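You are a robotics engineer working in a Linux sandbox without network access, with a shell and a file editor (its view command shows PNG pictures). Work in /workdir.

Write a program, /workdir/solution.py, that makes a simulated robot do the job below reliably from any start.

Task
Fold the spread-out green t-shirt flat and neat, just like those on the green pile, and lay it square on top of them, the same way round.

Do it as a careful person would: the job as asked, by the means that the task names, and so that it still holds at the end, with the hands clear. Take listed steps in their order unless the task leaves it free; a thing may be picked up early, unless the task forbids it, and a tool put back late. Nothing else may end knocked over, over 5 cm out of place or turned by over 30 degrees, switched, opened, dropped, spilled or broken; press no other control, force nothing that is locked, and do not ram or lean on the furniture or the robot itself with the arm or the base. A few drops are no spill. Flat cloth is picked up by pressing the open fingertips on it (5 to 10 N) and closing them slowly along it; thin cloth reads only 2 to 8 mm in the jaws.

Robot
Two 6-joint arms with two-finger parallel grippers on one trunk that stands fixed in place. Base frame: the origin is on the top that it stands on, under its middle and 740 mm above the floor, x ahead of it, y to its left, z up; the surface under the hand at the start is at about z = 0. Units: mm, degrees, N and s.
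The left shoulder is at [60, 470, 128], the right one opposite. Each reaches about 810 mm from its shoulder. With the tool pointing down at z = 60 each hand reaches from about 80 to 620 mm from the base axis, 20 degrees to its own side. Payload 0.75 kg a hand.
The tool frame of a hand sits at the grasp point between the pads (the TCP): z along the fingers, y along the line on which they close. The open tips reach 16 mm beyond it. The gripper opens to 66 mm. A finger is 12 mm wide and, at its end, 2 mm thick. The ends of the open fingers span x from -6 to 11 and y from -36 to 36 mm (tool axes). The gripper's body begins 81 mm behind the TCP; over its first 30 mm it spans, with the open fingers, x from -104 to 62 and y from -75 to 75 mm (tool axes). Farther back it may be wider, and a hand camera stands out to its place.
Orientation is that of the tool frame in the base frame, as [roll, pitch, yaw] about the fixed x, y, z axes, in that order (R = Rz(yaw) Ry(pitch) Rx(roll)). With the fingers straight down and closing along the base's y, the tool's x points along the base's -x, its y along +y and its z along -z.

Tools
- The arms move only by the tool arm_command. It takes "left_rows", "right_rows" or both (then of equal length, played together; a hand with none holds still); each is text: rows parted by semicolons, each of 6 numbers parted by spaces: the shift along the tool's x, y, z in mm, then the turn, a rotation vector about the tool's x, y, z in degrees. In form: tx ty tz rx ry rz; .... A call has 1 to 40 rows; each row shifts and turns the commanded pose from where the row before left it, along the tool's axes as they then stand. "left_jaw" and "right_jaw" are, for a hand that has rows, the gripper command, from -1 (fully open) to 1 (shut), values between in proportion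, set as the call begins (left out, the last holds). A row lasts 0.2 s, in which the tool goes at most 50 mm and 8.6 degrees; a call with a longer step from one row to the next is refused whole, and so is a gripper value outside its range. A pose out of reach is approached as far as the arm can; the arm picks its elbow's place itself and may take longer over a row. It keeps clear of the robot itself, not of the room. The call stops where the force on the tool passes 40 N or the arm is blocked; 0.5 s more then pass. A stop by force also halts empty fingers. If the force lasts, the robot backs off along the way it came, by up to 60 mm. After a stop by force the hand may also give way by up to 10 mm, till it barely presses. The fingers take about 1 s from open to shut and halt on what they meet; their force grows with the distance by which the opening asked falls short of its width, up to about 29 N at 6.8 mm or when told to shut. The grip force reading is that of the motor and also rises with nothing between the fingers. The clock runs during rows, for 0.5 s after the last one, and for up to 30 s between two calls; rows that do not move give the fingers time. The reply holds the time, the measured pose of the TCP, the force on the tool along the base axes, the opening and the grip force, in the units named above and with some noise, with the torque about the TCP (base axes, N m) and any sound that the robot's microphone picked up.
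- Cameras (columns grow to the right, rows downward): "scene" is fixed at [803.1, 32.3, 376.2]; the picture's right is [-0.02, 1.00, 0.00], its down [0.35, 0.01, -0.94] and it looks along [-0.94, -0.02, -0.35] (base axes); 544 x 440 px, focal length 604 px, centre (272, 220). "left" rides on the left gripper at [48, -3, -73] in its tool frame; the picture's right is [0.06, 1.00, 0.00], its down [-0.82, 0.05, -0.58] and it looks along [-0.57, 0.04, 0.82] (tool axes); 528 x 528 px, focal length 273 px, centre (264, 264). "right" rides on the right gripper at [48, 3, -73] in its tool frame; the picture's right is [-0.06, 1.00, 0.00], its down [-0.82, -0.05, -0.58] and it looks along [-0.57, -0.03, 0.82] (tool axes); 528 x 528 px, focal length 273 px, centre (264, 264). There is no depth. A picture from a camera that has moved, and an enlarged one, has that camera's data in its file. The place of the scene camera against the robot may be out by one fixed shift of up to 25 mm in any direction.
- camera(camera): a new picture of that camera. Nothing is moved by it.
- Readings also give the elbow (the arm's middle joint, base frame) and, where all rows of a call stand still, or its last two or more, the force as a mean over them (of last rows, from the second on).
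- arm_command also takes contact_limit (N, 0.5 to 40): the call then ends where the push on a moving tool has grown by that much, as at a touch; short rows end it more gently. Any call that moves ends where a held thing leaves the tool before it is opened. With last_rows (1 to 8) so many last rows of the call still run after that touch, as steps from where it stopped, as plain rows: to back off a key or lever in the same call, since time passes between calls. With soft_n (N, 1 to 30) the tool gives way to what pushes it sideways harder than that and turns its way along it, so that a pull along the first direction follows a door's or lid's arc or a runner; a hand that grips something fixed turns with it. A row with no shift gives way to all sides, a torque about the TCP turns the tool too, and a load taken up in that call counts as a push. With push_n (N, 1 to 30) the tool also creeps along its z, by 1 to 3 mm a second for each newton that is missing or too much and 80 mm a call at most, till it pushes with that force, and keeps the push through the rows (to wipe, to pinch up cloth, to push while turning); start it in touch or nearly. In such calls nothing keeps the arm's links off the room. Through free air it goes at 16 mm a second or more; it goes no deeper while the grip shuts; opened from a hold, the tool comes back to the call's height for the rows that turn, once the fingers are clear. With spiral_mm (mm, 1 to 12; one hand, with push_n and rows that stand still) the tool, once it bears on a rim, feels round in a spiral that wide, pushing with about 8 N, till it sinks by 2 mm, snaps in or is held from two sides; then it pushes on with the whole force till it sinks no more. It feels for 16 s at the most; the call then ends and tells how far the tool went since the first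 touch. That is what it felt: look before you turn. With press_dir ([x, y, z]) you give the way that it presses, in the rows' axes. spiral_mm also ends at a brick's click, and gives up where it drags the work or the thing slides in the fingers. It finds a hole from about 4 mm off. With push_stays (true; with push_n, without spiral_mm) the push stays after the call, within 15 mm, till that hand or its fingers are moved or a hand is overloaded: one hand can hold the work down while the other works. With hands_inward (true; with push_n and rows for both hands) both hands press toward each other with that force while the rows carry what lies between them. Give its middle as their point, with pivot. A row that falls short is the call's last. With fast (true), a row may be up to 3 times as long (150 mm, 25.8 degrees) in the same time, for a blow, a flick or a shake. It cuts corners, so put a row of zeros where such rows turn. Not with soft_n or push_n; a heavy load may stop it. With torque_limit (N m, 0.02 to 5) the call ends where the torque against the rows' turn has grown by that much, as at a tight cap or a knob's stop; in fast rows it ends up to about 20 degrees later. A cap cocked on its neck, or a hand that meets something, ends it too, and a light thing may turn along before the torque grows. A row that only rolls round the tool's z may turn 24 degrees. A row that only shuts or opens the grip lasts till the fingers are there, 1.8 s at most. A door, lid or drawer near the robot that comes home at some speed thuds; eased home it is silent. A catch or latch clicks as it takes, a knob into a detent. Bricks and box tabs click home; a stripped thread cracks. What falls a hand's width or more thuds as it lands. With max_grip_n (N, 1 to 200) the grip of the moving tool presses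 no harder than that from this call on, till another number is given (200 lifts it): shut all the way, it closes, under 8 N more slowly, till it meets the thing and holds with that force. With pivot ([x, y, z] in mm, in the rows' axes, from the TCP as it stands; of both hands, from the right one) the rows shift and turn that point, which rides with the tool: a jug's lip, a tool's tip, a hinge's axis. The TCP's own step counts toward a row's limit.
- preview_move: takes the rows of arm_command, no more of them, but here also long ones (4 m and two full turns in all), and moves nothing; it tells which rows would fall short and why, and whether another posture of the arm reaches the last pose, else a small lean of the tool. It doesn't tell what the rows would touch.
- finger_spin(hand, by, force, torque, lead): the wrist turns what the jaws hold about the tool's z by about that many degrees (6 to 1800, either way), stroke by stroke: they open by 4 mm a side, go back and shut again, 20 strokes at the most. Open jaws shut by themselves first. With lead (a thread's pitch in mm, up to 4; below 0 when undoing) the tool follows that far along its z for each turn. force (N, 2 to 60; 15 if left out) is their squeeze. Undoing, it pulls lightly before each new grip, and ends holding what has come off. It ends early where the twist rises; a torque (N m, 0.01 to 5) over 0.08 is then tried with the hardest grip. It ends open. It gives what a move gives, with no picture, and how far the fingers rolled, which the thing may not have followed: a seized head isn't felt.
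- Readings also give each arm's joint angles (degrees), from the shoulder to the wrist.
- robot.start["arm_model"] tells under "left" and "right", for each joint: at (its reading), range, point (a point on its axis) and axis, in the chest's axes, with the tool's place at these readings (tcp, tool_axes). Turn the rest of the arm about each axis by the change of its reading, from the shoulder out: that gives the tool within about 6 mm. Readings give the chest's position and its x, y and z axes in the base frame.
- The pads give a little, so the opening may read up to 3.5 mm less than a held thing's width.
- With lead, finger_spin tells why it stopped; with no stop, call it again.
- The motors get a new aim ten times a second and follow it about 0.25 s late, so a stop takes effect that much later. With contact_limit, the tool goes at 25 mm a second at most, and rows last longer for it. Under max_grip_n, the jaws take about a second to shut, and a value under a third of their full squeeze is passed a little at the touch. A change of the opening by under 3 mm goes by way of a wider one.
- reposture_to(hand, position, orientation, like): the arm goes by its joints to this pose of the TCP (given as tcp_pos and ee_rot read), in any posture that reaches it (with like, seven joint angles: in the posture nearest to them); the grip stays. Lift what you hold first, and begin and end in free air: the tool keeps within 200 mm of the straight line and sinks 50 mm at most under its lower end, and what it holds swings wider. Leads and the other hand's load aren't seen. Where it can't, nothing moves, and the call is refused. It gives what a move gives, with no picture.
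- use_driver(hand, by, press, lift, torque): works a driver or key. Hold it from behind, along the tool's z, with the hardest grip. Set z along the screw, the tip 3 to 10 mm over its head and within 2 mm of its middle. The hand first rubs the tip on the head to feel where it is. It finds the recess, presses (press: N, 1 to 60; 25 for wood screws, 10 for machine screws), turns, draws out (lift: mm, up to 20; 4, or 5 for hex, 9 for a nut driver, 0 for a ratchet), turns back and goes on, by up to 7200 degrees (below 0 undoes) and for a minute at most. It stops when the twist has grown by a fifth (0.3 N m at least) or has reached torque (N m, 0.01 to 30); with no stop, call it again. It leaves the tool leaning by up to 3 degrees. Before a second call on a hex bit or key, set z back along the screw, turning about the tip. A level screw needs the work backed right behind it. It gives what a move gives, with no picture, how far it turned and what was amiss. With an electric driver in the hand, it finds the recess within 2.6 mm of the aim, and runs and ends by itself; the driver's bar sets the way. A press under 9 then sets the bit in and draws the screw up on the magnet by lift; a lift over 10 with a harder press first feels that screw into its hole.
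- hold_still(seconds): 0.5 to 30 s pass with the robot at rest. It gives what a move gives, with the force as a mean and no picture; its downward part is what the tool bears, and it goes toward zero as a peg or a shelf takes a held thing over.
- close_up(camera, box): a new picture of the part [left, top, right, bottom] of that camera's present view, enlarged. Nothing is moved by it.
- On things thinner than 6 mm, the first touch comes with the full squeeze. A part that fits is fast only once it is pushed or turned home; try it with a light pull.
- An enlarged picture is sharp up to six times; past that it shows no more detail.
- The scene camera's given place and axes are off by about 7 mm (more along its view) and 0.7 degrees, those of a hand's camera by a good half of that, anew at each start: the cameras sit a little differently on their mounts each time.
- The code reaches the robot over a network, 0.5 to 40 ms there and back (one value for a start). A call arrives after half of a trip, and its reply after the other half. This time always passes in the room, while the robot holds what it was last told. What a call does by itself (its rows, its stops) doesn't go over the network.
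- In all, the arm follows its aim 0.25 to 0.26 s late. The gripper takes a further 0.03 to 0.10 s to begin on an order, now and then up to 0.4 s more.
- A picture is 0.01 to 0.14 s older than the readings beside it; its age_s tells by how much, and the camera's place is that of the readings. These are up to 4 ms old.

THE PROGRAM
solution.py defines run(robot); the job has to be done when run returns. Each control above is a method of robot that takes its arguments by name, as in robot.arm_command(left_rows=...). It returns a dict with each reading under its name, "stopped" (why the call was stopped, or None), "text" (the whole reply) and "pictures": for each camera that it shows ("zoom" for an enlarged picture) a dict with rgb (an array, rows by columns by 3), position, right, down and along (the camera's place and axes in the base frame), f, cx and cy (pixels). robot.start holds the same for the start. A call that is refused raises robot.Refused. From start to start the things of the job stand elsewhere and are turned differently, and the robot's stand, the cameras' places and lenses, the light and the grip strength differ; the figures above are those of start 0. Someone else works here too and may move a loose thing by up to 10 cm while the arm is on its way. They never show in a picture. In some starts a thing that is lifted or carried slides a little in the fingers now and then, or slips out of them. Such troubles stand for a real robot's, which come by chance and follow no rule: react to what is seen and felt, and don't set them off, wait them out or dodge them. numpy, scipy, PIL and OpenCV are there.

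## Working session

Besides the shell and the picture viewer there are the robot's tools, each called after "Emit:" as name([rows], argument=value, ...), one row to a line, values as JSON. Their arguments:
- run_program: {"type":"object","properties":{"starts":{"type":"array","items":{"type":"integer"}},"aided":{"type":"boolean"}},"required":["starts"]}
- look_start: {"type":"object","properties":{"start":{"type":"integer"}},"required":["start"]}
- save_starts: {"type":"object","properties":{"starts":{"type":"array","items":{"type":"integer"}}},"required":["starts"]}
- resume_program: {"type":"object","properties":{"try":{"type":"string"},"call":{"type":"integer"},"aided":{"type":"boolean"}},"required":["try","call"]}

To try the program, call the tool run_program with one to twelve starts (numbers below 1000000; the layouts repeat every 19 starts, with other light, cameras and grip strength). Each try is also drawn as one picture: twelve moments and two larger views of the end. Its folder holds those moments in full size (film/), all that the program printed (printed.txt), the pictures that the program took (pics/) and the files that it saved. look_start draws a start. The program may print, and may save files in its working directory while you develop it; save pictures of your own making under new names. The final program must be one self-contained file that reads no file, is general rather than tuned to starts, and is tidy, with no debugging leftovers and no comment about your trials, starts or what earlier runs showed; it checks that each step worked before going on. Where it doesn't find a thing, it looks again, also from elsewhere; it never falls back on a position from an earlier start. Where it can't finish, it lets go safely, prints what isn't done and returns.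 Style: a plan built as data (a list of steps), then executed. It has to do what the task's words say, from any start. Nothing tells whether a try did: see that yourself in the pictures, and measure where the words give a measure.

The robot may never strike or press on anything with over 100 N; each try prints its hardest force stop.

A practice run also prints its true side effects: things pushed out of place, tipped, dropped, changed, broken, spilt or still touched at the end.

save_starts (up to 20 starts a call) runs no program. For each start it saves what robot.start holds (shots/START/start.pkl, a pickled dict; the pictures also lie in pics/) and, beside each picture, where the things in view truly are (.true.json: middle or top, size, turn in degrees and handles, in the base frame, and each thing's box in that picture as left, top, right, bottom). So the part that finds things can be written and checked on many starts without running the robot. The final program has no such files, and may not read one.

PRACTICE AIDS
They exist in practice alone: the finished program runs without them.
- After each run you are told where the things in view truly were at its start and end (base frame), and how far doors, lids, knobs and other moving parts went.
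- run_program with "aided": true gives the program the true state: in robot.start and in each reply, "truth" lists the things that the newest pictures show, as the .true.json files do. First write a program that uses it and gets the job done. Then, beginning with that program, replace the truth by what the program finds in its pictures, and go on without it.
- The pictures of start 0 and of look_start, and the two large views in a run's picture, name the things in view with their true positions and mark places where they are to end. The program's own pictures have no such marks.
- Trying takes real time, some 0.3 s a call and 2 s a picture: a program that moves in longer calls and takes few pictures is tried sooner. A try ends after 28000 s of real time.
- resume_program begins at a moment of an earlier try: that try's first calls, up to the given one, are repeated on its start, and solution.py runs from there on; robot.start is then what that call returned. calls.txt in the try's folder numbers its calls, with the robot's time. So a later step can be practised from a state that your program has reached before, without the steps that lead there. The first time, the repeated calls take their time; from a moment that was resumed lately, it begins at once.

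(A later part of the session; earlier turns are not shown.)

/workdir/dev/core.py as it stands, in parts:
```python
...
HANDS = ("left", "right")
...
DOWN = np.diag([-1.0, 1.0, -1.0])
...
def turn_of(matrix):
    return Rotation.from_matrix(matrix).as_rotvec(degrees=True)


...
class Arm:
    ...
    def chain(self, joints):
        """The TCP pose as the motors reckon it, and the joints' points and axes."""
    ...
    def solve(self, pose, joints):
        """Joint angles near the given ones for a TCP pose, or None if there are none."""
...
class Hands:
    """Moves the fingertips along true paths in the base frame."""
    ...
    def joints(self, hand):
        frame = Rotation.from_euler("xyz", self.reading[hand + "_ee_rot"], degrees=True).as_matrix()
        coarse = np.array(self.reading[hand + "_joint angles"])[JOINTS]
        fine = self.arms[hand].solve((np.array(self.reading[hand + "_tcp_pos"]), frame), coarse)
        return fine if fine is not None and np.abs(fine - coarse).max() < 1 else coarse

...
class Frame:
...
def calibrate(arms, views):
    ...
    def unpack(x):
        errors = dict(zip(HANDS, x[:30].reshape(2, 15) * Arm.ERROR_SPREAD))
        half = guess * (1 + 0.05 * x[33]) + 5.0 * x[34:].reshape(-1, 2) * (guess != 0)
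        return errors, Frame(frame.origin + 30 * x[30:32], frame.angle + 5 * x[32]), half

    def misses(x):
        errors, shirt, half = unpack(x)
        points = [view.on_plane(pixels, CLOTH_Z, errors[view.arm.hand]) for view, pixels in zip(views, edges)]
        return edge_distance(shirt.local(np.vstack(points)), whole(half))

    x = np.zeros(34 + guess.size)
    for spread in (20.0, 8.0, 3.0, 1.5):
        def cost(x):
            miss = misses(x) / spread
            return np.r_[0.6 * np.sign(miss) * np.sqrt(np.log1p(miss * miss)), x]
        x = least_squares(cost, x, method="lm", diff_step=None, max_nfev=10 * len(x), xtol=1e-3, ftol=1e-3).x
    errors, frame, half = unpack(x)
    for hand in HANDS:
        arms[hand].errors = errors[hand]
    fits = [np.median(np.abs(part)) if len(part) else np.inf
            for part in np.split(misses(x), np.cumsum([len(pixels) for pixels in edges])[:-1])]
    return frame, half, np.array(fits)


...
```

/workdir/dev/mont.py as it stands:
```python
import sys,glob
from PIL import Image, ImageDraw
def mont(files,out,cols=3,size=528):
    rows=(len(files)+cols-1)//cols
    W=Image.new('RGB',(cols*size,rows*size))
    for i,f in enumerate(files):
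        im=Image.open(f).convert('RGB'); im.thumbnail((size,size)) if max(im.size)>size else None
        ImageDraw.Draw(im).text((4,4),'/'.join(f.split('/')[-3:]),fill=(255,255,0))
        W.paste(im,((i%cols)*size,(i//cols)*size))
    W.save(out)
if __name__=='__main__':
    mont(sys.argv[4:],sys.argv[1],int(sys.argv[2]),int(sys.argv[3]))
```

Emit:
run_program(starts=[0,1,2,3,4,5,7,9,11,14,16,18])

```text
start 0: the program ran to its end; ended at 17 s after 18 calls; force stops 0; side effects: none; picture: runs/007_start0/film.png
truly, at the start (base frame, mm): green t-shirt middle [319.0, 12.0, 2.0], its own corners (two of the hem, then the upper outer ends) [[81.0, 170.0, 2.0], [94.0, -163.0, 2.0], [443.0, -235.0, 3.0], [424.0, 269.0, 3.0]], the middle of its top edge [522.0, 20.0, 2.0], 100% lying open; folded green t-shirt middle [374.0, 409.0, 52.0], turned 90.0 degrees; folded green t-shirt middle [368.0, 415.0, 31.0], turned 91.0 degrees; folded green t-shirt middle [365.0, 411.0, 10.0], turned 89.0 degrees
truly, at the end (base frame, mm): green t-shirt middle [319.0, 12.0, 2.0], its own corners (two of the hem, then the upper outer ends) [[81.0, 170.0, 2.0], [94.0, -163.0, 2.0], [443.0, -235.0, 3.0], [424.0, 269.0, 3.0]], the middle of its top edge [522.0, 20.0, 2.0], 100% lying open; folded green t-shirt middle [374.0, 409.0, 52.0], turned 90.0 degrees; folded green t-shirt middle [368.0, 415.0, 31.0], turned 91.0 degrees; folded green t-shirt middle [365.0, 411.0, 10.0], turned 89.0 degrees
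cpu 2.9436294629999997 fits [13.3 13.  19.9 13.2 18.6 14.4 18.4 18.6 18.  12.8 18.9 13.9]
hem corners [ 88.3 165.7] [ 100.5 -160.1] neck [527.   19.1] len [446.4  53.3] cuff [340.4 261.1]
[-0.5 -0.2  0.4  0.9 -1.4  0.5  3.3 -2.4  2.1  0.5 -1.9  2.  -0.2  0.2  0. ]
[ 0.2  0.  -0.1 -2.2 -1.6 -2.3 -3.1  3.2 -0.3  3.2  1.3  1.   0.4  0.2 -0. ]

start 1: the program ran to its end; ended at 18 s after 18 calls; force stops 0; side effects: none; picture: runs/007_start1/film.png
truly, at the start (base frame, mm): green t-shirt middle [282.0, 20.0, 2.0], its own corners (two of the hem, then the upper outer ends) [[21.0, 135.0, 2.0], [90.0, -190.0, 2.0], [446.0, -203.0, 3.0], [342.0, 291.0, 3.0]], the middle of its top edge [481.0, 62.0, 2.0], 100% lying open; folded green t-shirt middle [374.0, 459.0, 52.0], turned 90.0 degrees; folded green t-shirt middle [368.0, 465.0, 31.0], turned 91.0 degrees; folded green t-shirt middle [365.0, 461.0, 10.0], turned 89.0 degrees
truly, at the end (base frame, mm): green t-shirt middle [282.0, 20.0, 2.0], its own corners (two of the hem, then the upper outer ends) [[21.0, 135.0, 2.0], [90.0, -190.0, 2.0], [446.0, -203.0, 3.0], [342.0, 291.0, 3.0]], the middle of its top edge [481.0, 62.0, 2.0], 100% lying open; folded green t-shirt middle [374.0, 459.0, 52.0], turned 90.0 degrees; folded green t-shirt middle [368.0, 465.0, 31.0], turned 91.0 degrees; folded green t-shirt middle [365.0, 461.0, 10.0], turned 89.0 degrees
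cpu 3.1144398919999996 fits [21.5 16.1 24.  19.  20.9 14.1 21.  21.1 21.4 15.1  4.3 10.3]
hem corners [ 17.2 132.3] [  84.2 -187.5] neck [473.4  60.9] len [446.7  53.8] cuff [340.2 261.4]
[ 0.2 -0.2  0.4 -1.3  0.8  3.4 -0.5 -3.3  0.  -2.8 -1.7  2.1 -0.4  0.1 -0. ]
[-0.   0.2 -0.2 -1.4  3.2  2.5  1.3  3.4  0.8 -2.8  1.8 -1.2  0.2  0.3 -0. ]

start 2: the program ran to its end; ended at 17 s after 18 calls; force stops 0; side effects: none; picture: runs/007_start2/film.png
truly, at the start (base frame, mm): green t-shirt middle [284.0, -69.0, 2.0], its own corners (two of the hem, then the upper outer ends) [[53.0, 99.0, 2.0], [52.0, -234.0, 2.0], [397.0, -322.0, 3.0], [400.0, 183.0, 3.0]], the middle of its top edge [487.0, -70.0, 2.0], 100% lying open; folded green t-shirt middle [324.0, 359.0, 52.0], turned 90.0 degrees; folded green t-shirt middle [318.0, 365.0, 31.0], turned 91.0 degrees; folded green t-shirt middle [315.0, 361.0, 10.0], turned 89.0 degrees
truly, at the end (base frame, mm): green t-shirt middle [284.0, -69.0, 2.0], its own corners (two of the hem, then the upper outer ends) [[53.0, 99.0, 2.0], [52.0, -234.0, 2.0], [397.0, -322.0, 3.0], [400.0, 183.0, 3.0]], the middle of its top edge [487.0, -70.0, 2.0], 100% lying open; folded green t-shirt middle [324.0, 359.0, 52.0], turned 90.0 degrees; folded green t-shirt middle [318.0, 365.0, 31.0], turned 91.0 degrees; folded green t-shirt middle [315.0, 361.0, 10.0], turned 89.0 degrees
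cpu 3.2014420290000003 fits [8.3 7.5 7.5 7.3 8.4 4.5 6.8 9.  7.4 6.9 9.7 8.7]
hem corners [60.4 94.1] [  58.  -232.1] neck [492.2 -72.2] len [447.5  54.7] cuff [340. 261.]
[-0.4  0.1 -0.5  0.6 -0.6  1.7  2.5 -1.4 -0.8 -2.2 -0.7  0.1 -0.   0.5 -0. ]
[ 0.2  0.2 -0.2 -1.9 -1.6 -1.4 -2.4  1.7  1.5  1.9  0.4 -0.1 -0.  -0.1 -0. ]

start 3: the program ran to its end; ended at 17 s after 18 calls; force stops 0; side effects: none; picture: runs/007_start3/film.png
truly, at the start (base frame, mm): green t-shirt middle [264.0, 73.0, 2.0], its own corners (two of the hem, then the upper outer ends) [[13.0, 209.0, 2.0], [56.0, -122.0, 2.0], [410.0, -163.0, 3.0], [346.0, 338.0, 3.0]], the middle of its top edge [465.0, 98.0, 2.0], 100% lying open; folded green t-shirt middle [324.0, 509.0, 52.0], turned 90.0 degrees; folded green t-shirt middle [318.0, 515.0, 31.0], turned 91.0 degrees; folded green t-shirt middle [315.0, 511.0, 10.0], turned 89.0 degrees
truly, at the end (base frame, mm): green t-shirt middle [264.0, 73.0, 2.0], its own corners (two of the hem, then the upper outer ends) [[13.0, 209.0, 2.0], [56.0, -122.0, 2.0], [410.0, -163.0, 3.0], [346.0, 338.0, 3.0]], the middle of its top edge [465.0, 98.0, 2.0], 100% lying open; folded green t-shirt middle [324.0, 509.0, 52.0], turned 90.0 degrees; folded green t-shirt middle [318.0, 515.0, 31.0], turned 91.0 degrees; folded green t-shirt middle [315.0, 511.0, 10.0], turned 89.0 degrees
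cpu 3.680105643 fits [23.5  7.5 23.6 21.6 24.  20.9 14.4 12.  23.3  7.4  6.   8.1]
hem corners [ 15.9 204.9] [  57.6 -117.3] neck [465.9  99.3] len [446.9  53.9] cuff [339.4 260.4]
[-0.6 -0.3  0.2  0.6 -0.5 -1.  -0.5 -1.7  0.8  3.1 -0.1 -1.8  0.2 -0.2  0. ]
[-0.9  0.  -0.2  2.1  1.   0.1  1.3  1.9  1.1  1.7  4.   0.4 -0.2 -0.3 -0. ]

start 4: the program ran to its end; ended at 17 s after 18 calls; force stops 0; side effects: none; picture: runs/007_start4/film.png
truly, at the start (base frame, mm): green t-shirt middle [320.0, 83.0, 2.0], its own corners (two of the hem, then the upper outer ends) [[71.0, 221.0, 2.0], [110.0, -110.0, 2.0], [464.0, -154.0, 3.0], [404.0, 347.0, 3.0]], the middle of its top edge [522.0, 107.0, 2.0], 100% lying open; folded green t-shirt middle [374.0, 509.0, 52.0], turned 90.0 degrees; folded green t-shirt middle [368.0, 515.0, 31.0], turned 91.0 degrees; folded green t-shirt middle [365.0, 511.0, 10.0], turned 89.0 degrees
truly, at the end (base frame, mm): green t-shirt middle [320.0, 83.0, 2.0], its own corners (two of the hem, then the upper outer ends) [[71.0, 221.0, 2.0], [110.0, -110.0, 2.0], [464.0, -154.0, 3.0], [404.0, 347.0, 3.0]], the middle of its top edge [522.0, 107.0, 2.0], 100% lying open; folded green t-shirt middle [374.0, 509.0, 52.0], turned 90.0 degrees; folded green t-shirt middle [368.0, 515.0, 31.0], turned 91.0 degrees
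cpu 3.490912994 fits [ 8.3 10.4 11.5 10.  10.  10.   9.7 10.4 10.1  9.2 10.5  9.8]
hem corners [ 77.5 219.3] [ 115.1 -108.7] neck [528.9 104.9] len [451.5  55.3] cuff [341.9 262.7]
[-0.3  0.   0.6  0.3 -2.3 -2.4  1.8 -3.3  1.9  0.   0.7 -2.9 -0.3  0.3  0. ]
[ 0.1 -0.3  0.2 -2.3 -0.8  0.6 -1.6  3.6 -2.2  0.2  1.9  0.6  0.1  0.1 -0. ]

start 5: the program ran to its end; ended at 17 s after 18 calls; force stops 0; side effects: none; picture: runs/007_start5/film.png
truly, at the start (base frame, mm): green t-shirt middle [316.0, -49.0, 2.0], its own corners (two of the hem, then the upper outer ends) [[90.0, 124.0, 2.0], [79.0, -208.0, 2.0], [423.0, -305.0, 3.0], [439.0, 199.0, 3.0]], the middle of its top edge [519.0, -56.0, 2.0], 100% lying open; folded green t-shirt middle [374.0, 359.0, 52.0], turned 90.0 degrees; folded green t-shirt middle [368.0, 365.0, 31.0], turned 91.0 degrees; folded green t-shirt middle [365.0, 361.0, 10.0], turned 89.0 degrees
truly, at the end (base frame, mm): green t-shirt middle [316.0, -49.0, 2.0], its own corners (two of the hem, then the upper outer ends) [[90.0, 124.0, 2.0], [79.0, -208.0, 2.0], [423.0, -305.0, 3.0], [439.0, 199.0, 3.0]], the middle of its top edge [519.0, -56.0, 2.0], 100% lying open; folded green t-shirt middle [374.0, 359.0, 52.0], turned 90.0 degrees; folded green t-shirt middle [368.0, 365.0, 31.0], turned 91.0 degrees; folded green t-shirt middle [365.0, 361.0, 10.0], turned 89.0 degrees
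cpu 3.2579799190000003 fits [16.9 10.3 15.2  8.5 19.9  9.  20.4 18.7 17.1  8.6 15.3 14.8]
hem corners [ 97.5 118.1] [  84.2 -206.5] neck [521.8 -61.9] len [446.6  54.8] cuff [338.6 260.2]
[-0.4 -0.2 -0.4  2.5 -1.3  2.5 -1.2 -2.9 -1.9  1.1 -2.   2.6  0.2  0.1 -0. ]
[-0.7 -0.2 -0.  -1.6  0.7  3.1  1.2  3.3 -1.   1.3  0.1 -3.1  0.2  0.2  0. ]

start 7: the program ran to its end; ended at 17 s after 18 calls; force stops 0; side effects: none; picture: runs/007_start7/film.png
truly, at the start (base frame, mm): green t-shirt middle [297.0, -35.0, 2.0], its own corners (two of the hem, then the upper outer ends) [[64.0, 130.0, 2.0], [67.0, -203.0, 2.0], [414.0, -286.0, 3.0], [410.0, 218.0, 3.0]], the middle of its top edge [500.0, -33.0, 2.0], 100% lying open; folded green t-shirt middle [324.0, 409.0, 52.0], turned 90.0 degrees; folded green t-shirt middle [318.0, 415.0, 31.0], turned 91.0 degrees; folded green t-shirt middle [315.0, 411.0, 10.0], turned 89.0 degrees
truly, at the end (base frame, mm): green t-shirt middle [297.0, -35.0, 2.0], its own corners (two of the hem, then the upper outer ends) [[64.0, 130.0, 2.0], [67.0, -203.0, 2.0], [414.0, -286.0, 3.0], [410.0, 218.0, 3.0]], the middle of its top edge [500.0, -33.0, 2.0], 100% lying open; folded green t-shirt middle [324.0, 409.0, 52.0], turned 90.0 degrees; folded green t-shirt middle [318.0, 415.0, 31.0], turned 91.0 degrees; folded green t-shirt middle [315.0, 411.0, 10.0], turned 89.0 degrees
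cpu 3.5884101409999998 fits [6.1 6.2 5.2 6.8 6.2 7.3 6.8 7.4 5.9 7.1 6.5 6.5]
hem corners [ 69.3 123.4] [  72.2 -200. ] neck [501.6 -34.5] len [445.2  54. ] cuff [338.9 258.7]
[-0.8 -0.1  0.2  2.2 -1.8  1.5 -0.5 -2.6  1.9  1.   0.6  0.3 -0.1  0.  -0. ]
[-0.9 -0.1 -0.2  1.2 -0.1 -2.9  0.3  2.9  0.7  0.8 -1.3  1.2  0.1 -0.3 -0. ]

start 9: the program ran to its end; ended at 17 s after 18 calls; force stops 0; side effects: none; picture: runs/007_start9/film.png
truly, at the start (base frame, mm): green t-shirt middle [324.0, -100.0, 2.0], its own corners (two of the hem, then the upper outer ends) [[108.0, 87.0, 2.0], [79.0, -245.0, 2.0], [415.0, -361.0, 3.0], [459.0, 141.0, 3.0]], the middle of its top edge [526.0, -118.0, 2.0], 100% lying open; folded green t-shirt middle [374.0, 309.0, 52.0], turned 90.0 degrees; folded green t-shirt middle [368.0, 315.0, 31.0], turned 91.0 degrees; folded green t-shirt middle [365.0, 311.0, 10.0], turned 89.0 degrees
truly, at the end (base frame, mm): green t-shirt middle [324.0, -100.0, 2.0], its own corners (two of the hem, then the upper outer ends) [[108.0, 87.0, 2.0], [79.0, -245.0, 2.0], [415.0, -361.0, 3.0], [459.0, 141.0, 3.0]], the middle of its top edge [526.0, -118.0, 2.0], 100% lying open; folded green t-shirt middle [374.0, 309.0, 52.0], turned 90.0 degrees; folded green t-shirt middle [368.0, 315.0, 31.0], turned 91.0 degrees; folded green t-shirt middle [365.0, 311.0, 10.0], turned 89.0 degrees
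cpu 3.746988767 fits [26.7 22.  21.5 33.1 21.7 37.  21.2 21.1 25.3 24.3 21.1 22.2]
hem corners [114.2  84.9] [  84.9 -238.2] neck [ 530.1 -115.6] len [444.5  55. ] cuff [337.8 259.8]
[ 0.1 -0.  -0.3 -0.8 -2.  -2.2 -5.6  1.5 -2.6  0.5  2.  -1.4 -0.4 -0.  -0. ]
[-1.3  0.6 -0.5  3.7  1.9 -1.2  6.6 -2.1  7.9 -1.5 -0.8  1.8  0.3  0.3 -0. ]

start 11: the program ran to its end; ended at 18 s after 18 calls; force stops 0; side effects: none; picture: runs/007_start11/film.png
truly, at the start (base frame, mm): green t-shirt middle [301.0, -2.0, 2.0], its own corners (two of the hem, then the upper outer ends) [[55.0, 141.0, 2.0], [87.0, -190.0, 2.0], [439.0, -243.0, 3.0], [391.0, 260.0, 3.0]], the middle of its top edge [503.0, 17.0, 2.0], 100% lying open; folded green t-shirt middle [374.0, 409.0, 52.0], turned 90.0 degrees; folded green t-shirt middle [368.0, 415.0, 31.0], turned 91.0 degrees; folded green t-shirt middle [365.0, 411.0, 10.0], turned 89.0 degrees
truly, at the end (base frame, mm): green t-shirt middle [301.0, -2.0, 2.0], its own corners (two of the hem, then the upper outer ends) [[55.0, 141.0, 2.0], [87.0, -190.0, 2.0], [439.0, -243.0, 3.0], [391.0, 260.0, 3.0]], the middle of its top edge [503.0, 17.0, 2.0], 100% lying open; folded green t-shirt middle [374.0, 409.0, 52.0], turned 90.0 degrees; folded green t-shirt middle [368.0, 415.0, 31.0], turned 91.0 degrees; folded green t-shirt middle [365.0, 411.0, 10.0], turned 89.0 degrees
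cpu 3.0989514959999998 fits [12.8 10.7 11.3 13.2 10.6 16.4 11.3 10.7 11.9 12.2 11.4 11.5]
hem corners [ 52.9 137.7] [  85.3 -184.9] neck [499.8  19.7] len [447.8  52.7] cuff [341.2 259.8]
[-1.  -0.2  0.2  2.1  0.9  1.5  0.7  1.8  3.3 -1.5  0.4  2.8 -0.4 -0.  -0. ]
[-0.9  0.4 -0.6  3.4  1.2 -1.2 -0.2 -2.1  5.9 -3.5  2.8  7.5  0.  -0.2 -0. ]

start 14: the program ran to its end; ended at 18 s after 18 calls; force stops 0; side effects: none; picture: runs/007_start14/film.png
truly, at the start (base frame, mm): green t-shirt middle [280.0, 101.0, 2.0], its own corners (two of the hem, then the upper outer ends) [[52.0, 271.0, 2.0], [46.0, -62.0, 2.0], [390.0, -153.0, 3.0], [399.0, 351.0, 3.0]], the middle of its top edge [483.0, 97.0, 2.0], 100% lying open; folded green t-shirt middle [324.0, 509.0, 52.0], turned 90.0 degrees; folded green t-shirt middle [318.0, 515.0, 31.0], turned 91.0 degrees; folded green t-shirt middle [315.0, 511.0, 10.0], turned 89.0 degrees
truly, at the end (base frame, mm): green t-shirt middle [280.0, 101.0, 2.0], its own corners (two of the hem, then the upper outer ends) [[52.0, 271.0, 2.0], [46.0, -62.0, 2.0], [390.0, -153.0, 3.0], [399.0, 351.0, 3.0]], the middle of its top edge [483.0, 97.0, 2.0], 100% lying open; folded green t-shirt middle [324.0, 509.0, 52.0], turned 90.0 degrees; folded green t-shirt middle [318.0, 515.0, 31.0], turned 91.0 degrees; folded green t-shirt middle [315.0, 511.0, 10.0], turned 89.0 degrees
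cpu 3.9235008590000002 fits [30.2 25.  32.2 29.8 36.6 28.9 16.2 31.  31.8 31.2 10.8 10.1]
hem corners [ 54.5 269.9] [ 48.3 -60. ] neck [485.4  96.8] len [449.2  55.3] cuff [341.8 262.3]
[ 0.4 -0.1  0.2 -1.9 -0.4  0.7  3.  -1.5  2.3 -0.8 -1.7 -1.9 -0.  -0.   0. ]
[ 1.  -0.1  0.2 -4.8 -0.8  0.  -1.9  1.6  2.6 -0.3  0.5  3.6 -0.1  0.4 -0. ]

start 16: the program ran to its end; ended at 17 s after 18 calls; force stops 0; side effects: none; picture: runs/007_start16/film.png
truly, at the start (base frame, mm): green t-shirt middle [283.0, -2.0, 2.0], its own corners (two of the hem, then the upper outer ends) [[50.0, 163.0, 2.0], [53.0, -170.0, 2.0], [400.0, -253.0, 3.0], [396.0, 251.0, 3.0]], the middle of its top edge [486.0, -1.0, 2.0], 100% lying open; folded green t-shirt middle [324.0, 409.0, 52.0], turned 90.0 degrees; folded green t-shirt middle [318.0, 415.0, 31.0], turned 91.0 degrees; folded green t-shirt middle [315.0, 411.0, 10.0], turned 89.0 degrees
truly, at the end (base frame, mm): green t-shirt middle [283.0, -2.0, 2.0], its own corners (two of the hem, then the upper outer ends) [[50.0, 163.0, 2.0], [53.0, -170.0, 2.0], [400.0, -253.0, 3.0], [396.0, 251.0, 3.0]], the middle of its top edge [486.0, -1.0, 2.0], 100% lying open; folded green t-shirt middle [324.0, 409.0, 52.0], turned 90.0 degrees; folded green t-shirt middle [318.0, 415.0, 31.0], turned 91.0 degrees; folded green t-shirt middle [315.0, 411.0, 10.0], turned 89.0 degrees
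cpu 3.25533137 fits [2.2 2.  2.2 2.  1.9 2.2 2.3 2.6 2.2 2.3 2.7 1.9]
hem corners [ 53.6 156.7] [  56.8 -165.7] neck [486.3  -0.2] len [445.2  53.8] cuff [339.4 258.8]
[-1.2 -0.1  0.1  2.4  0.2 -0.4  1.4 -0.3  2.   4.5 -1.4  1.3 -0.1 -0.2  0. ]
[-0.8 -0.   0.4  2.1 -1.7 -2.7 -1.4  0.4  2.  -0.7  1.5  4.3  0.1  0.2 -0. ]

start 18: the program ran to its end; ended at 17 s after 18 calls; force stops 0; side effects: none; picture: runs/007_start18/film.png
truly, at the start (base frame, mm): green t-shirt middle [278.0, 35.0, 2.0], its own corners (two of the hem, then the upper outer ends) [[48.0, 203.0, 2.0], [45.0, -129.0, 2.0], [391.0, -218.0, 3.0], [395.0, 286.0, 3.0]], the middle of its top edge [481.0, 33.0, 2.0], 100% lying open; folded green t-shirt middle [374.0, 459.0, 52.0], turned 90.0 degrees; folded green t-shirt middle [368.0, 465.0, 31.0], turned 91.0 degrees; folded green t-shirt middle [365.0, 461.0, 10.0], turned 89.0 degrees
truly, at the end (base frame, mm): green t-shirt middle [278.0, 35.0, 2.0], its own corners (two of the hem, then the upper outer ends) [[48.0, 203.0, 2.0], [45.0, -129.0, 2.0], [391.0, -218.0, 3.0], [395.0, 286.0, 3.0]], the middle of its top edge [481.0, 33.0, 2.0], 100% lying open; folded green t-shirt middle [374.0, 459.0, 52.0], turned 90.0 degrees; folded green t-shirt middle [368.0, 465.0, 31.0], turned 91.0 degrees; folded green t-shirt middle [365.0, 461.0, 10.0], turned 89.0 degrees
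cpu 3.6821039470000003 fits [6.8 7.  9.3 7.1 9.3 6.5 5.7 5.8 6.7 6.5 6.3 7.2]
hem corners [ 55.6 197.9] [  53.2 -125.1] neck [484.8  33.3] len [443.8  53.4] cuff [338.3 258.4]
[-1.5 -0.2 -0.1  3.  -0.8  3.9  0.7 -2.3  1.7 -1.1 -0.3 -3.  -0.1 -0.1 -0. ]
[-1.3 -0.  -0.3  2.8 -1.3 -1.  -0.9  2.1  0.6  1.3  2.4 -3.  -0.  -0.2 -0. ]
```

```bash
cd /workdir/dev; python3 - <<'EOF'
import re
s=open('core.py').read()
s=s.replace('''    errors, frame, half = unpack(x)
    for hand in HANDS:''','''    errors, shirt, half = unpack(x)
    for hand in HANDS:''').replace("return frame, half, np.array(fits)","return shirt, half, np.array(fits)").replace("diff_step=None, ","")
open('core.py','w').write(s)
EOF
python3 - <<'EOF'
from core import *
import pickle,glob,types
np.set_printoptions(linewidth=200,suppress=True,precision=3)
D=[];T=[]
for f in glob.glob('../runs/007_*/log.pkl'):
    L=pickle.load(open(f,'rb')); H=Hands(types.SimpleNamespace(start=L['start']))
    for name,kw,r,aim in L['log']:
        if name!='arm_command': continue
        H.reading=r
        for h in HANDS:
            q=H.joints(h); p,R,P,A=H.arms[h].chain(q)
            D.append(q-aim[h]); T.append(np.cross(A,p-P)@r[h+'_contact_force']/1000+A@r[h+'_wrist_torque'])
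D=np.array(D);T=np.array(T)
for j in range(6):
    k=np.polyfit(T[:,j],D[:,j],1); print(j,k,'sd D %.2f resid %.2f'%(D[:,j].std(),(D[:,j]-np.polyval(k,T[:,j])).std()),'T range',T[:,j].min().round(2),T[:,j].max().round(2))
EOF
python3 mont.py ../pics/m.png 2 900 ../runs/007_start{3,9}/top0.png
```

```text
0 [ 0.297 -0.591] sd D 0.91 resid 0.89 T range -0.81 1.82
1 [-0.292 -0.094] sd D 0.46 resid 0.44 T range -0.57 1.24
2 [0.223 0.397] sd D 0.59 resid 0.40 T range -2.42 3.33
3 [0.322 0.435] sd D 0.63 resid 0.62 T range -0.79 0.53
4 [-0.099 -0.062] sd D 0.40 resid 0.39 T range -1.65 1.77
5 [ 5.582 -0.543] sd D 0.79 resid 0.77 T range -0.08 0.08
```

View /workdir/pics/m.png

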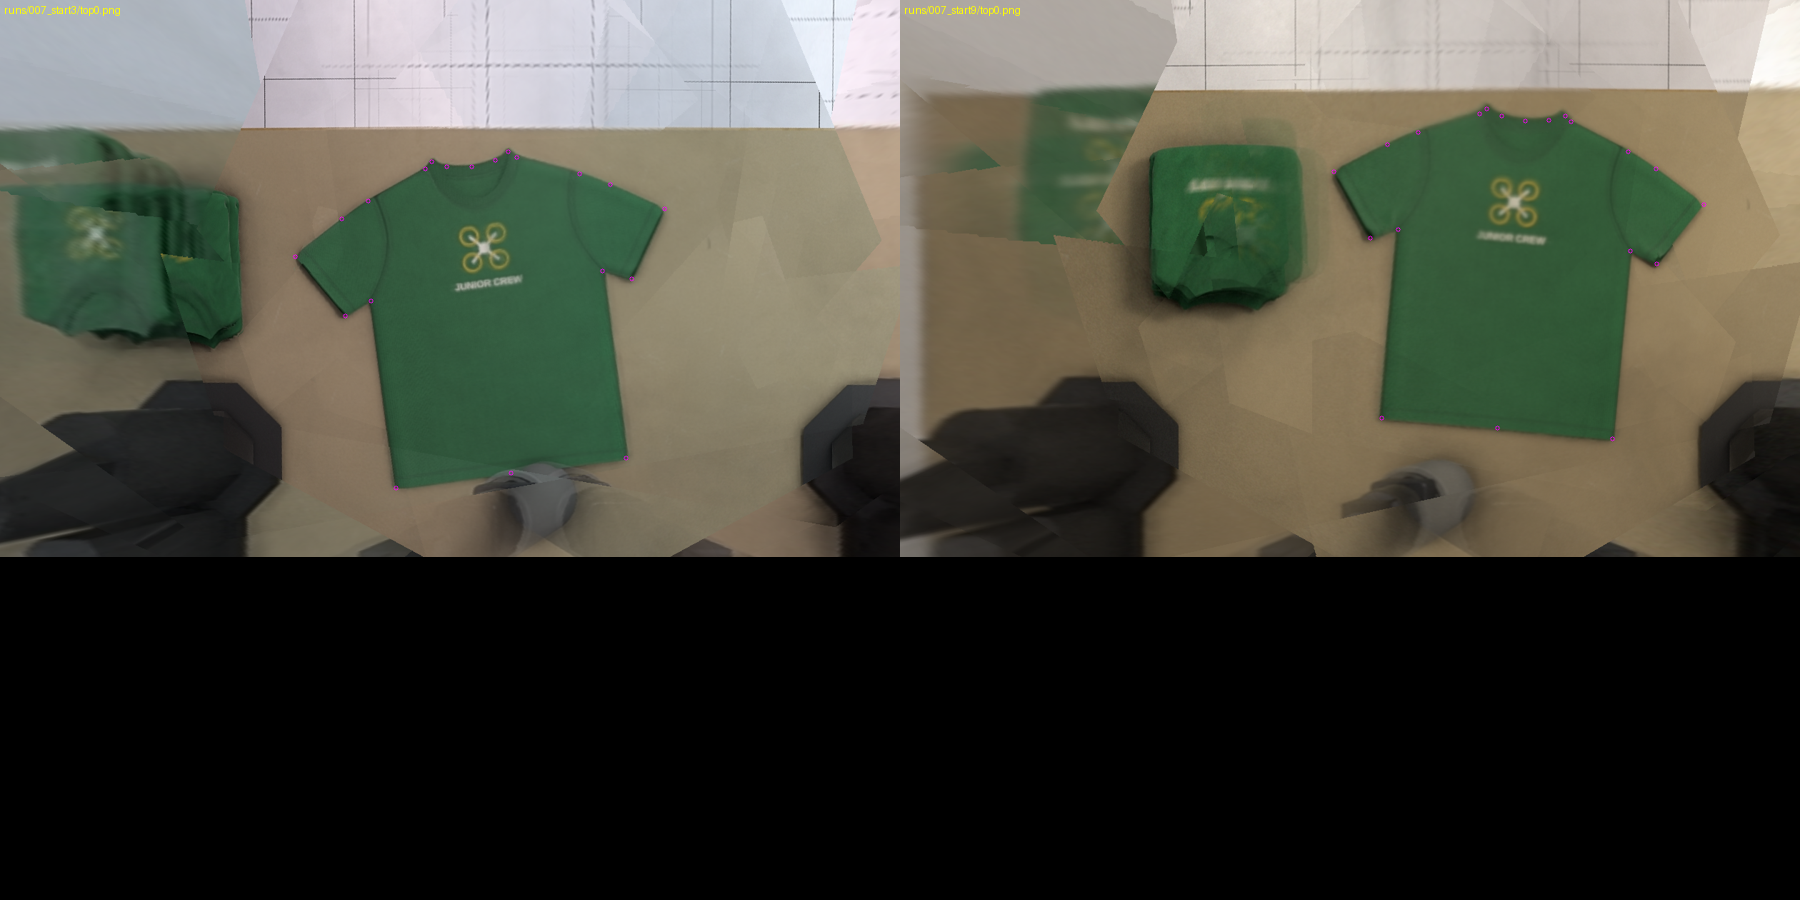

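```bash
cd /workdir/dev; cat > lag.py <<'EOF'
from core import *
import pickle,glob,types
np.set_printoptions(linewidth=200,suppress=True,precision=3)
S=[]
def grav(p,P,A):
    pts=[((P[1]+P[2])/2,0.8,1),((P[2]+P[4])/2,0.8,2),((P[4]*.6+p*.4),1.0,5)]
    return np.array([sum(m*np.cross(x-P[i],[0,0,-9.8])@A[i] for x,m,k in pts if k>=i) for i in range(6)])/1000
for f in sorted(glob.glob('../runs/007_*/log.pkl')):
    L=pickle.load(open(f,'rb')); H=Hands(types.SimpleNamespace(start=L['start']))
    for h in HANDS:
        H.reading=L['start']; arm=H.arms[h]; p0,R0=arm.chain(H.joints(h))[:2]; rows=[]
        for name,kw,r,aim in [('arm_command',0,L['start'],{h:H.joints(h)})]+L['log']:
            if name!='arm_command': continue
            H.reading=r; q=H.joints(h); p,R,P,A=arm.chain(q); pa,Ra=arm.chain(aim[h])[:2]
            tau=np.cross(A,p-P)@r[h+'_contact_force']/1000+A@r[h+'_wrist_torque']
            Jm=np.c_[np.radians(np.cross(A,p-P)),A].T
            B=np.eye(6); B[:3,3:]=np.radians(np.cross(np.eye(3),pa-p0)).T
            rows.append((q-aim[h],tau,grav(p,P,A),np.linalg.solve(Jm,B),np.r_[np.zeros(3),turn_of(DOWN@R0.T)]))
        S.append(rows)
n=len(S); M=[];y=[]
for i,rows in enumerate(S):
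    for d,tau,g,B,_ in rows:
        m=np.zeros((6,12+6*n)); m[:,:6]=np.diag(tau); m[:,6:12]=np.diag(g); m[:,12+6*i:18+6*i]=B; M.append(m); y.append(d)
M=np.vstack(M);y=np.concatenate(y); x=np.linalg.lstsq(M,y,rcond=1e-6)[0]
print('compliance',x[:6],'grav',x[6:12]); print('resid',(y-M@x).reshape(-1,6).std(0))
for i in range(6): print(x[12+6*i:18+6*i],S[i][0][4][3:])
for d,tau,g,B,_ in S[0]: print(d-B@x[12:18],tau,g)
EOF
python3 lag.py
```

```text
compliance [ 0.    -0.149  0.233 -0.137 -0.149  1.987] grav [ 0.     0.061  0.098  1.443  0.725 13.852]
resid [0.218 0.399 0.288 0.229 0.235 0.273]
[ 0.915 -0.797  6.641 -0.97  -0.507  0.116] [-0.602 -0.598  0.303]
[ 0.12   0.506  6.654  1.118 -0.347 -0.196] [ 0.801 -0.498 -0.303]
[ 1.022  0.069  4.629 -0.374 -0.728  0.148] [-0.401 -0.8    0.103]
[ 0.019  0.01   7.576  0.886 -0.695  0.091] [ 0.801 -0.599 -0.204]
[ 0.178  0.244  6.375 -0.982 -0.622  0.079] [-0.701 -0.499  0.203]
[ 0.658  0.66   5.974  0.964 -0.387 -0.138] [ 0.8   -0.499 -0.104]
[ 0.124  0.522  0.522 -0.204  0.031  0.006] [ 0.014 -0.073 -0.029  0.039  0.032  0.02 ] [ 0.     7.012  4.105 -0.002 -0.012 -0.   ]
[ 0.068  0.102 -0.309 -0.527  0.64  -0.01 ] [-0.049 -0.421 -1.622  0.112 -0.346 -0.042] [ 0.    -0.774  4.519 -0.266  0.397 -0.   ]
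[-0.045 -0.284  1.189  0.181 -0.313 -0.025] [-0.315  0.901  2.683  0.066  1.375 -0.001] [ 0.     5.846  4.304  0.069  0.188 -0.   ]
[ 0.023 -0.093  0.724 -0.822 -0.37  -0.134] [ 1.363  0.089  2.343 -0.537  1.519 -0.004] [ 0.     7.279  3.833 -0.492 -0.229  0.   ]
[-0.074  1.004 -0.195  0.451  0.313 -0.237] [ 1.065  0.208 -2.239 -0.19  -1.274 -0.023] [ 0.     4.098  3.842  0.433 -0.169 -0.001]
[ 0.153  0.591 -0.289 -0.9   -0.178  0.225] [-0.648  0.172 -1.825  0.214 -1.368  0.045] [ 0.     2.629  3.681 -0.366 -0.317  0.001]
[-0.242  0.333  0.861 -0.097 -0.019 -0.525] [ 0.078  0.626  1.074 -0.088 -0.148 -0.043] [ 0.     1.091  3.562 -0.278  0.15   0.   ]
```

Emit:
save_starts(starts=[23,42,61,80,99,118,19,20,21,22,24,25,26,27,28,29,30,31,32,33])

```text
shots/23: start.pkl, pics/000_scene.true.json, pics/000_right.true.json, pics/000_left.true.json
shots/42: start.pkl, pics/000_scene.true.json, pics/000_right.true.json, pics/000_left.true.json
shots/61: start.pkl, pics/000_scene.true.json, pics/000_right.true.json, pics/000_left.true.json
shots/80: start.pkl, pics/000_scene.true.json, pics/000_right.true.json, pics/000_left.true.json
shots/99: start.pkl, pics/000_scene.true.json, pics/000_right.true.json, pics/000_left.true.json
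shots/118: start.pkl, pics/000_scene.true.json, pics/000_right.true.json, pics/000_left.true.json
shots/19: start.pkl, pics/000_scene.true.json, pics/000_right.true.json, pics/000_left.true.json
shots/20: start.pkl, pics/000_scene.true.json, pics/000_right.true.json, pics/000_left.true.json
shots/21: start.pkl, pics/000_scene.true.json, pics/000_right.true.json, pics/000_left.true.json
shots/22: start.pkl, pics/000_scene.true.json, pics/000_right.true.json, pics/000_left.true.json
shots/24: start.pkl, pics/000_scene.true.json, pics/000_right.true.json, pics/000_left.true.json
shots/25: start.pkl, pics/000_scene.true.json, pics/000_right.true.json, pics/000_left.true.json
shots/26: start.pkl, pics/000_scene.true.json, pics/000_right.true.json, pics/000_left.true.json
shots/27: start.pkl, pics/000_scene.true.json, pics/000_right.true.json, pics/000_left.true.json
shots/28: start.pkl, pics/000_scene.true.json, pics/000_right.true.json, pics/000_left.true.json
shots/29: start.pkl, pics/000_scene.true.json, pics/000_right.true.json, pics/000_left.true.json
shots/30: start.pkl, pics/000_scene.true.json, pics/000_right.true.json, pics/000_left.true.json
shots/31: start.pkl, pics/000_scene.true.json, pics/000_right.true.json, pics/000_left.true.json
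shots/32: start.pkl, pics/000_scene.true.json, pics/000_right.true.json, pics/000_left.true.json
shots/33: start.pkl, pics/000_scene.true.json, pics/000_right.true.json, pics/000_left.true.json
```

```bash
cd /workdir; python3 dev/mont.py pics/m.png 7 272 $(for s in 23 42 61 80 99 118 19 20 21 22 24 25 26 27 28 29 30 31 32 33 10 11 12 13 14 15 17 18; do echo shots/$s/pics/000_scene.png; done)
```

```text
(no output)
```

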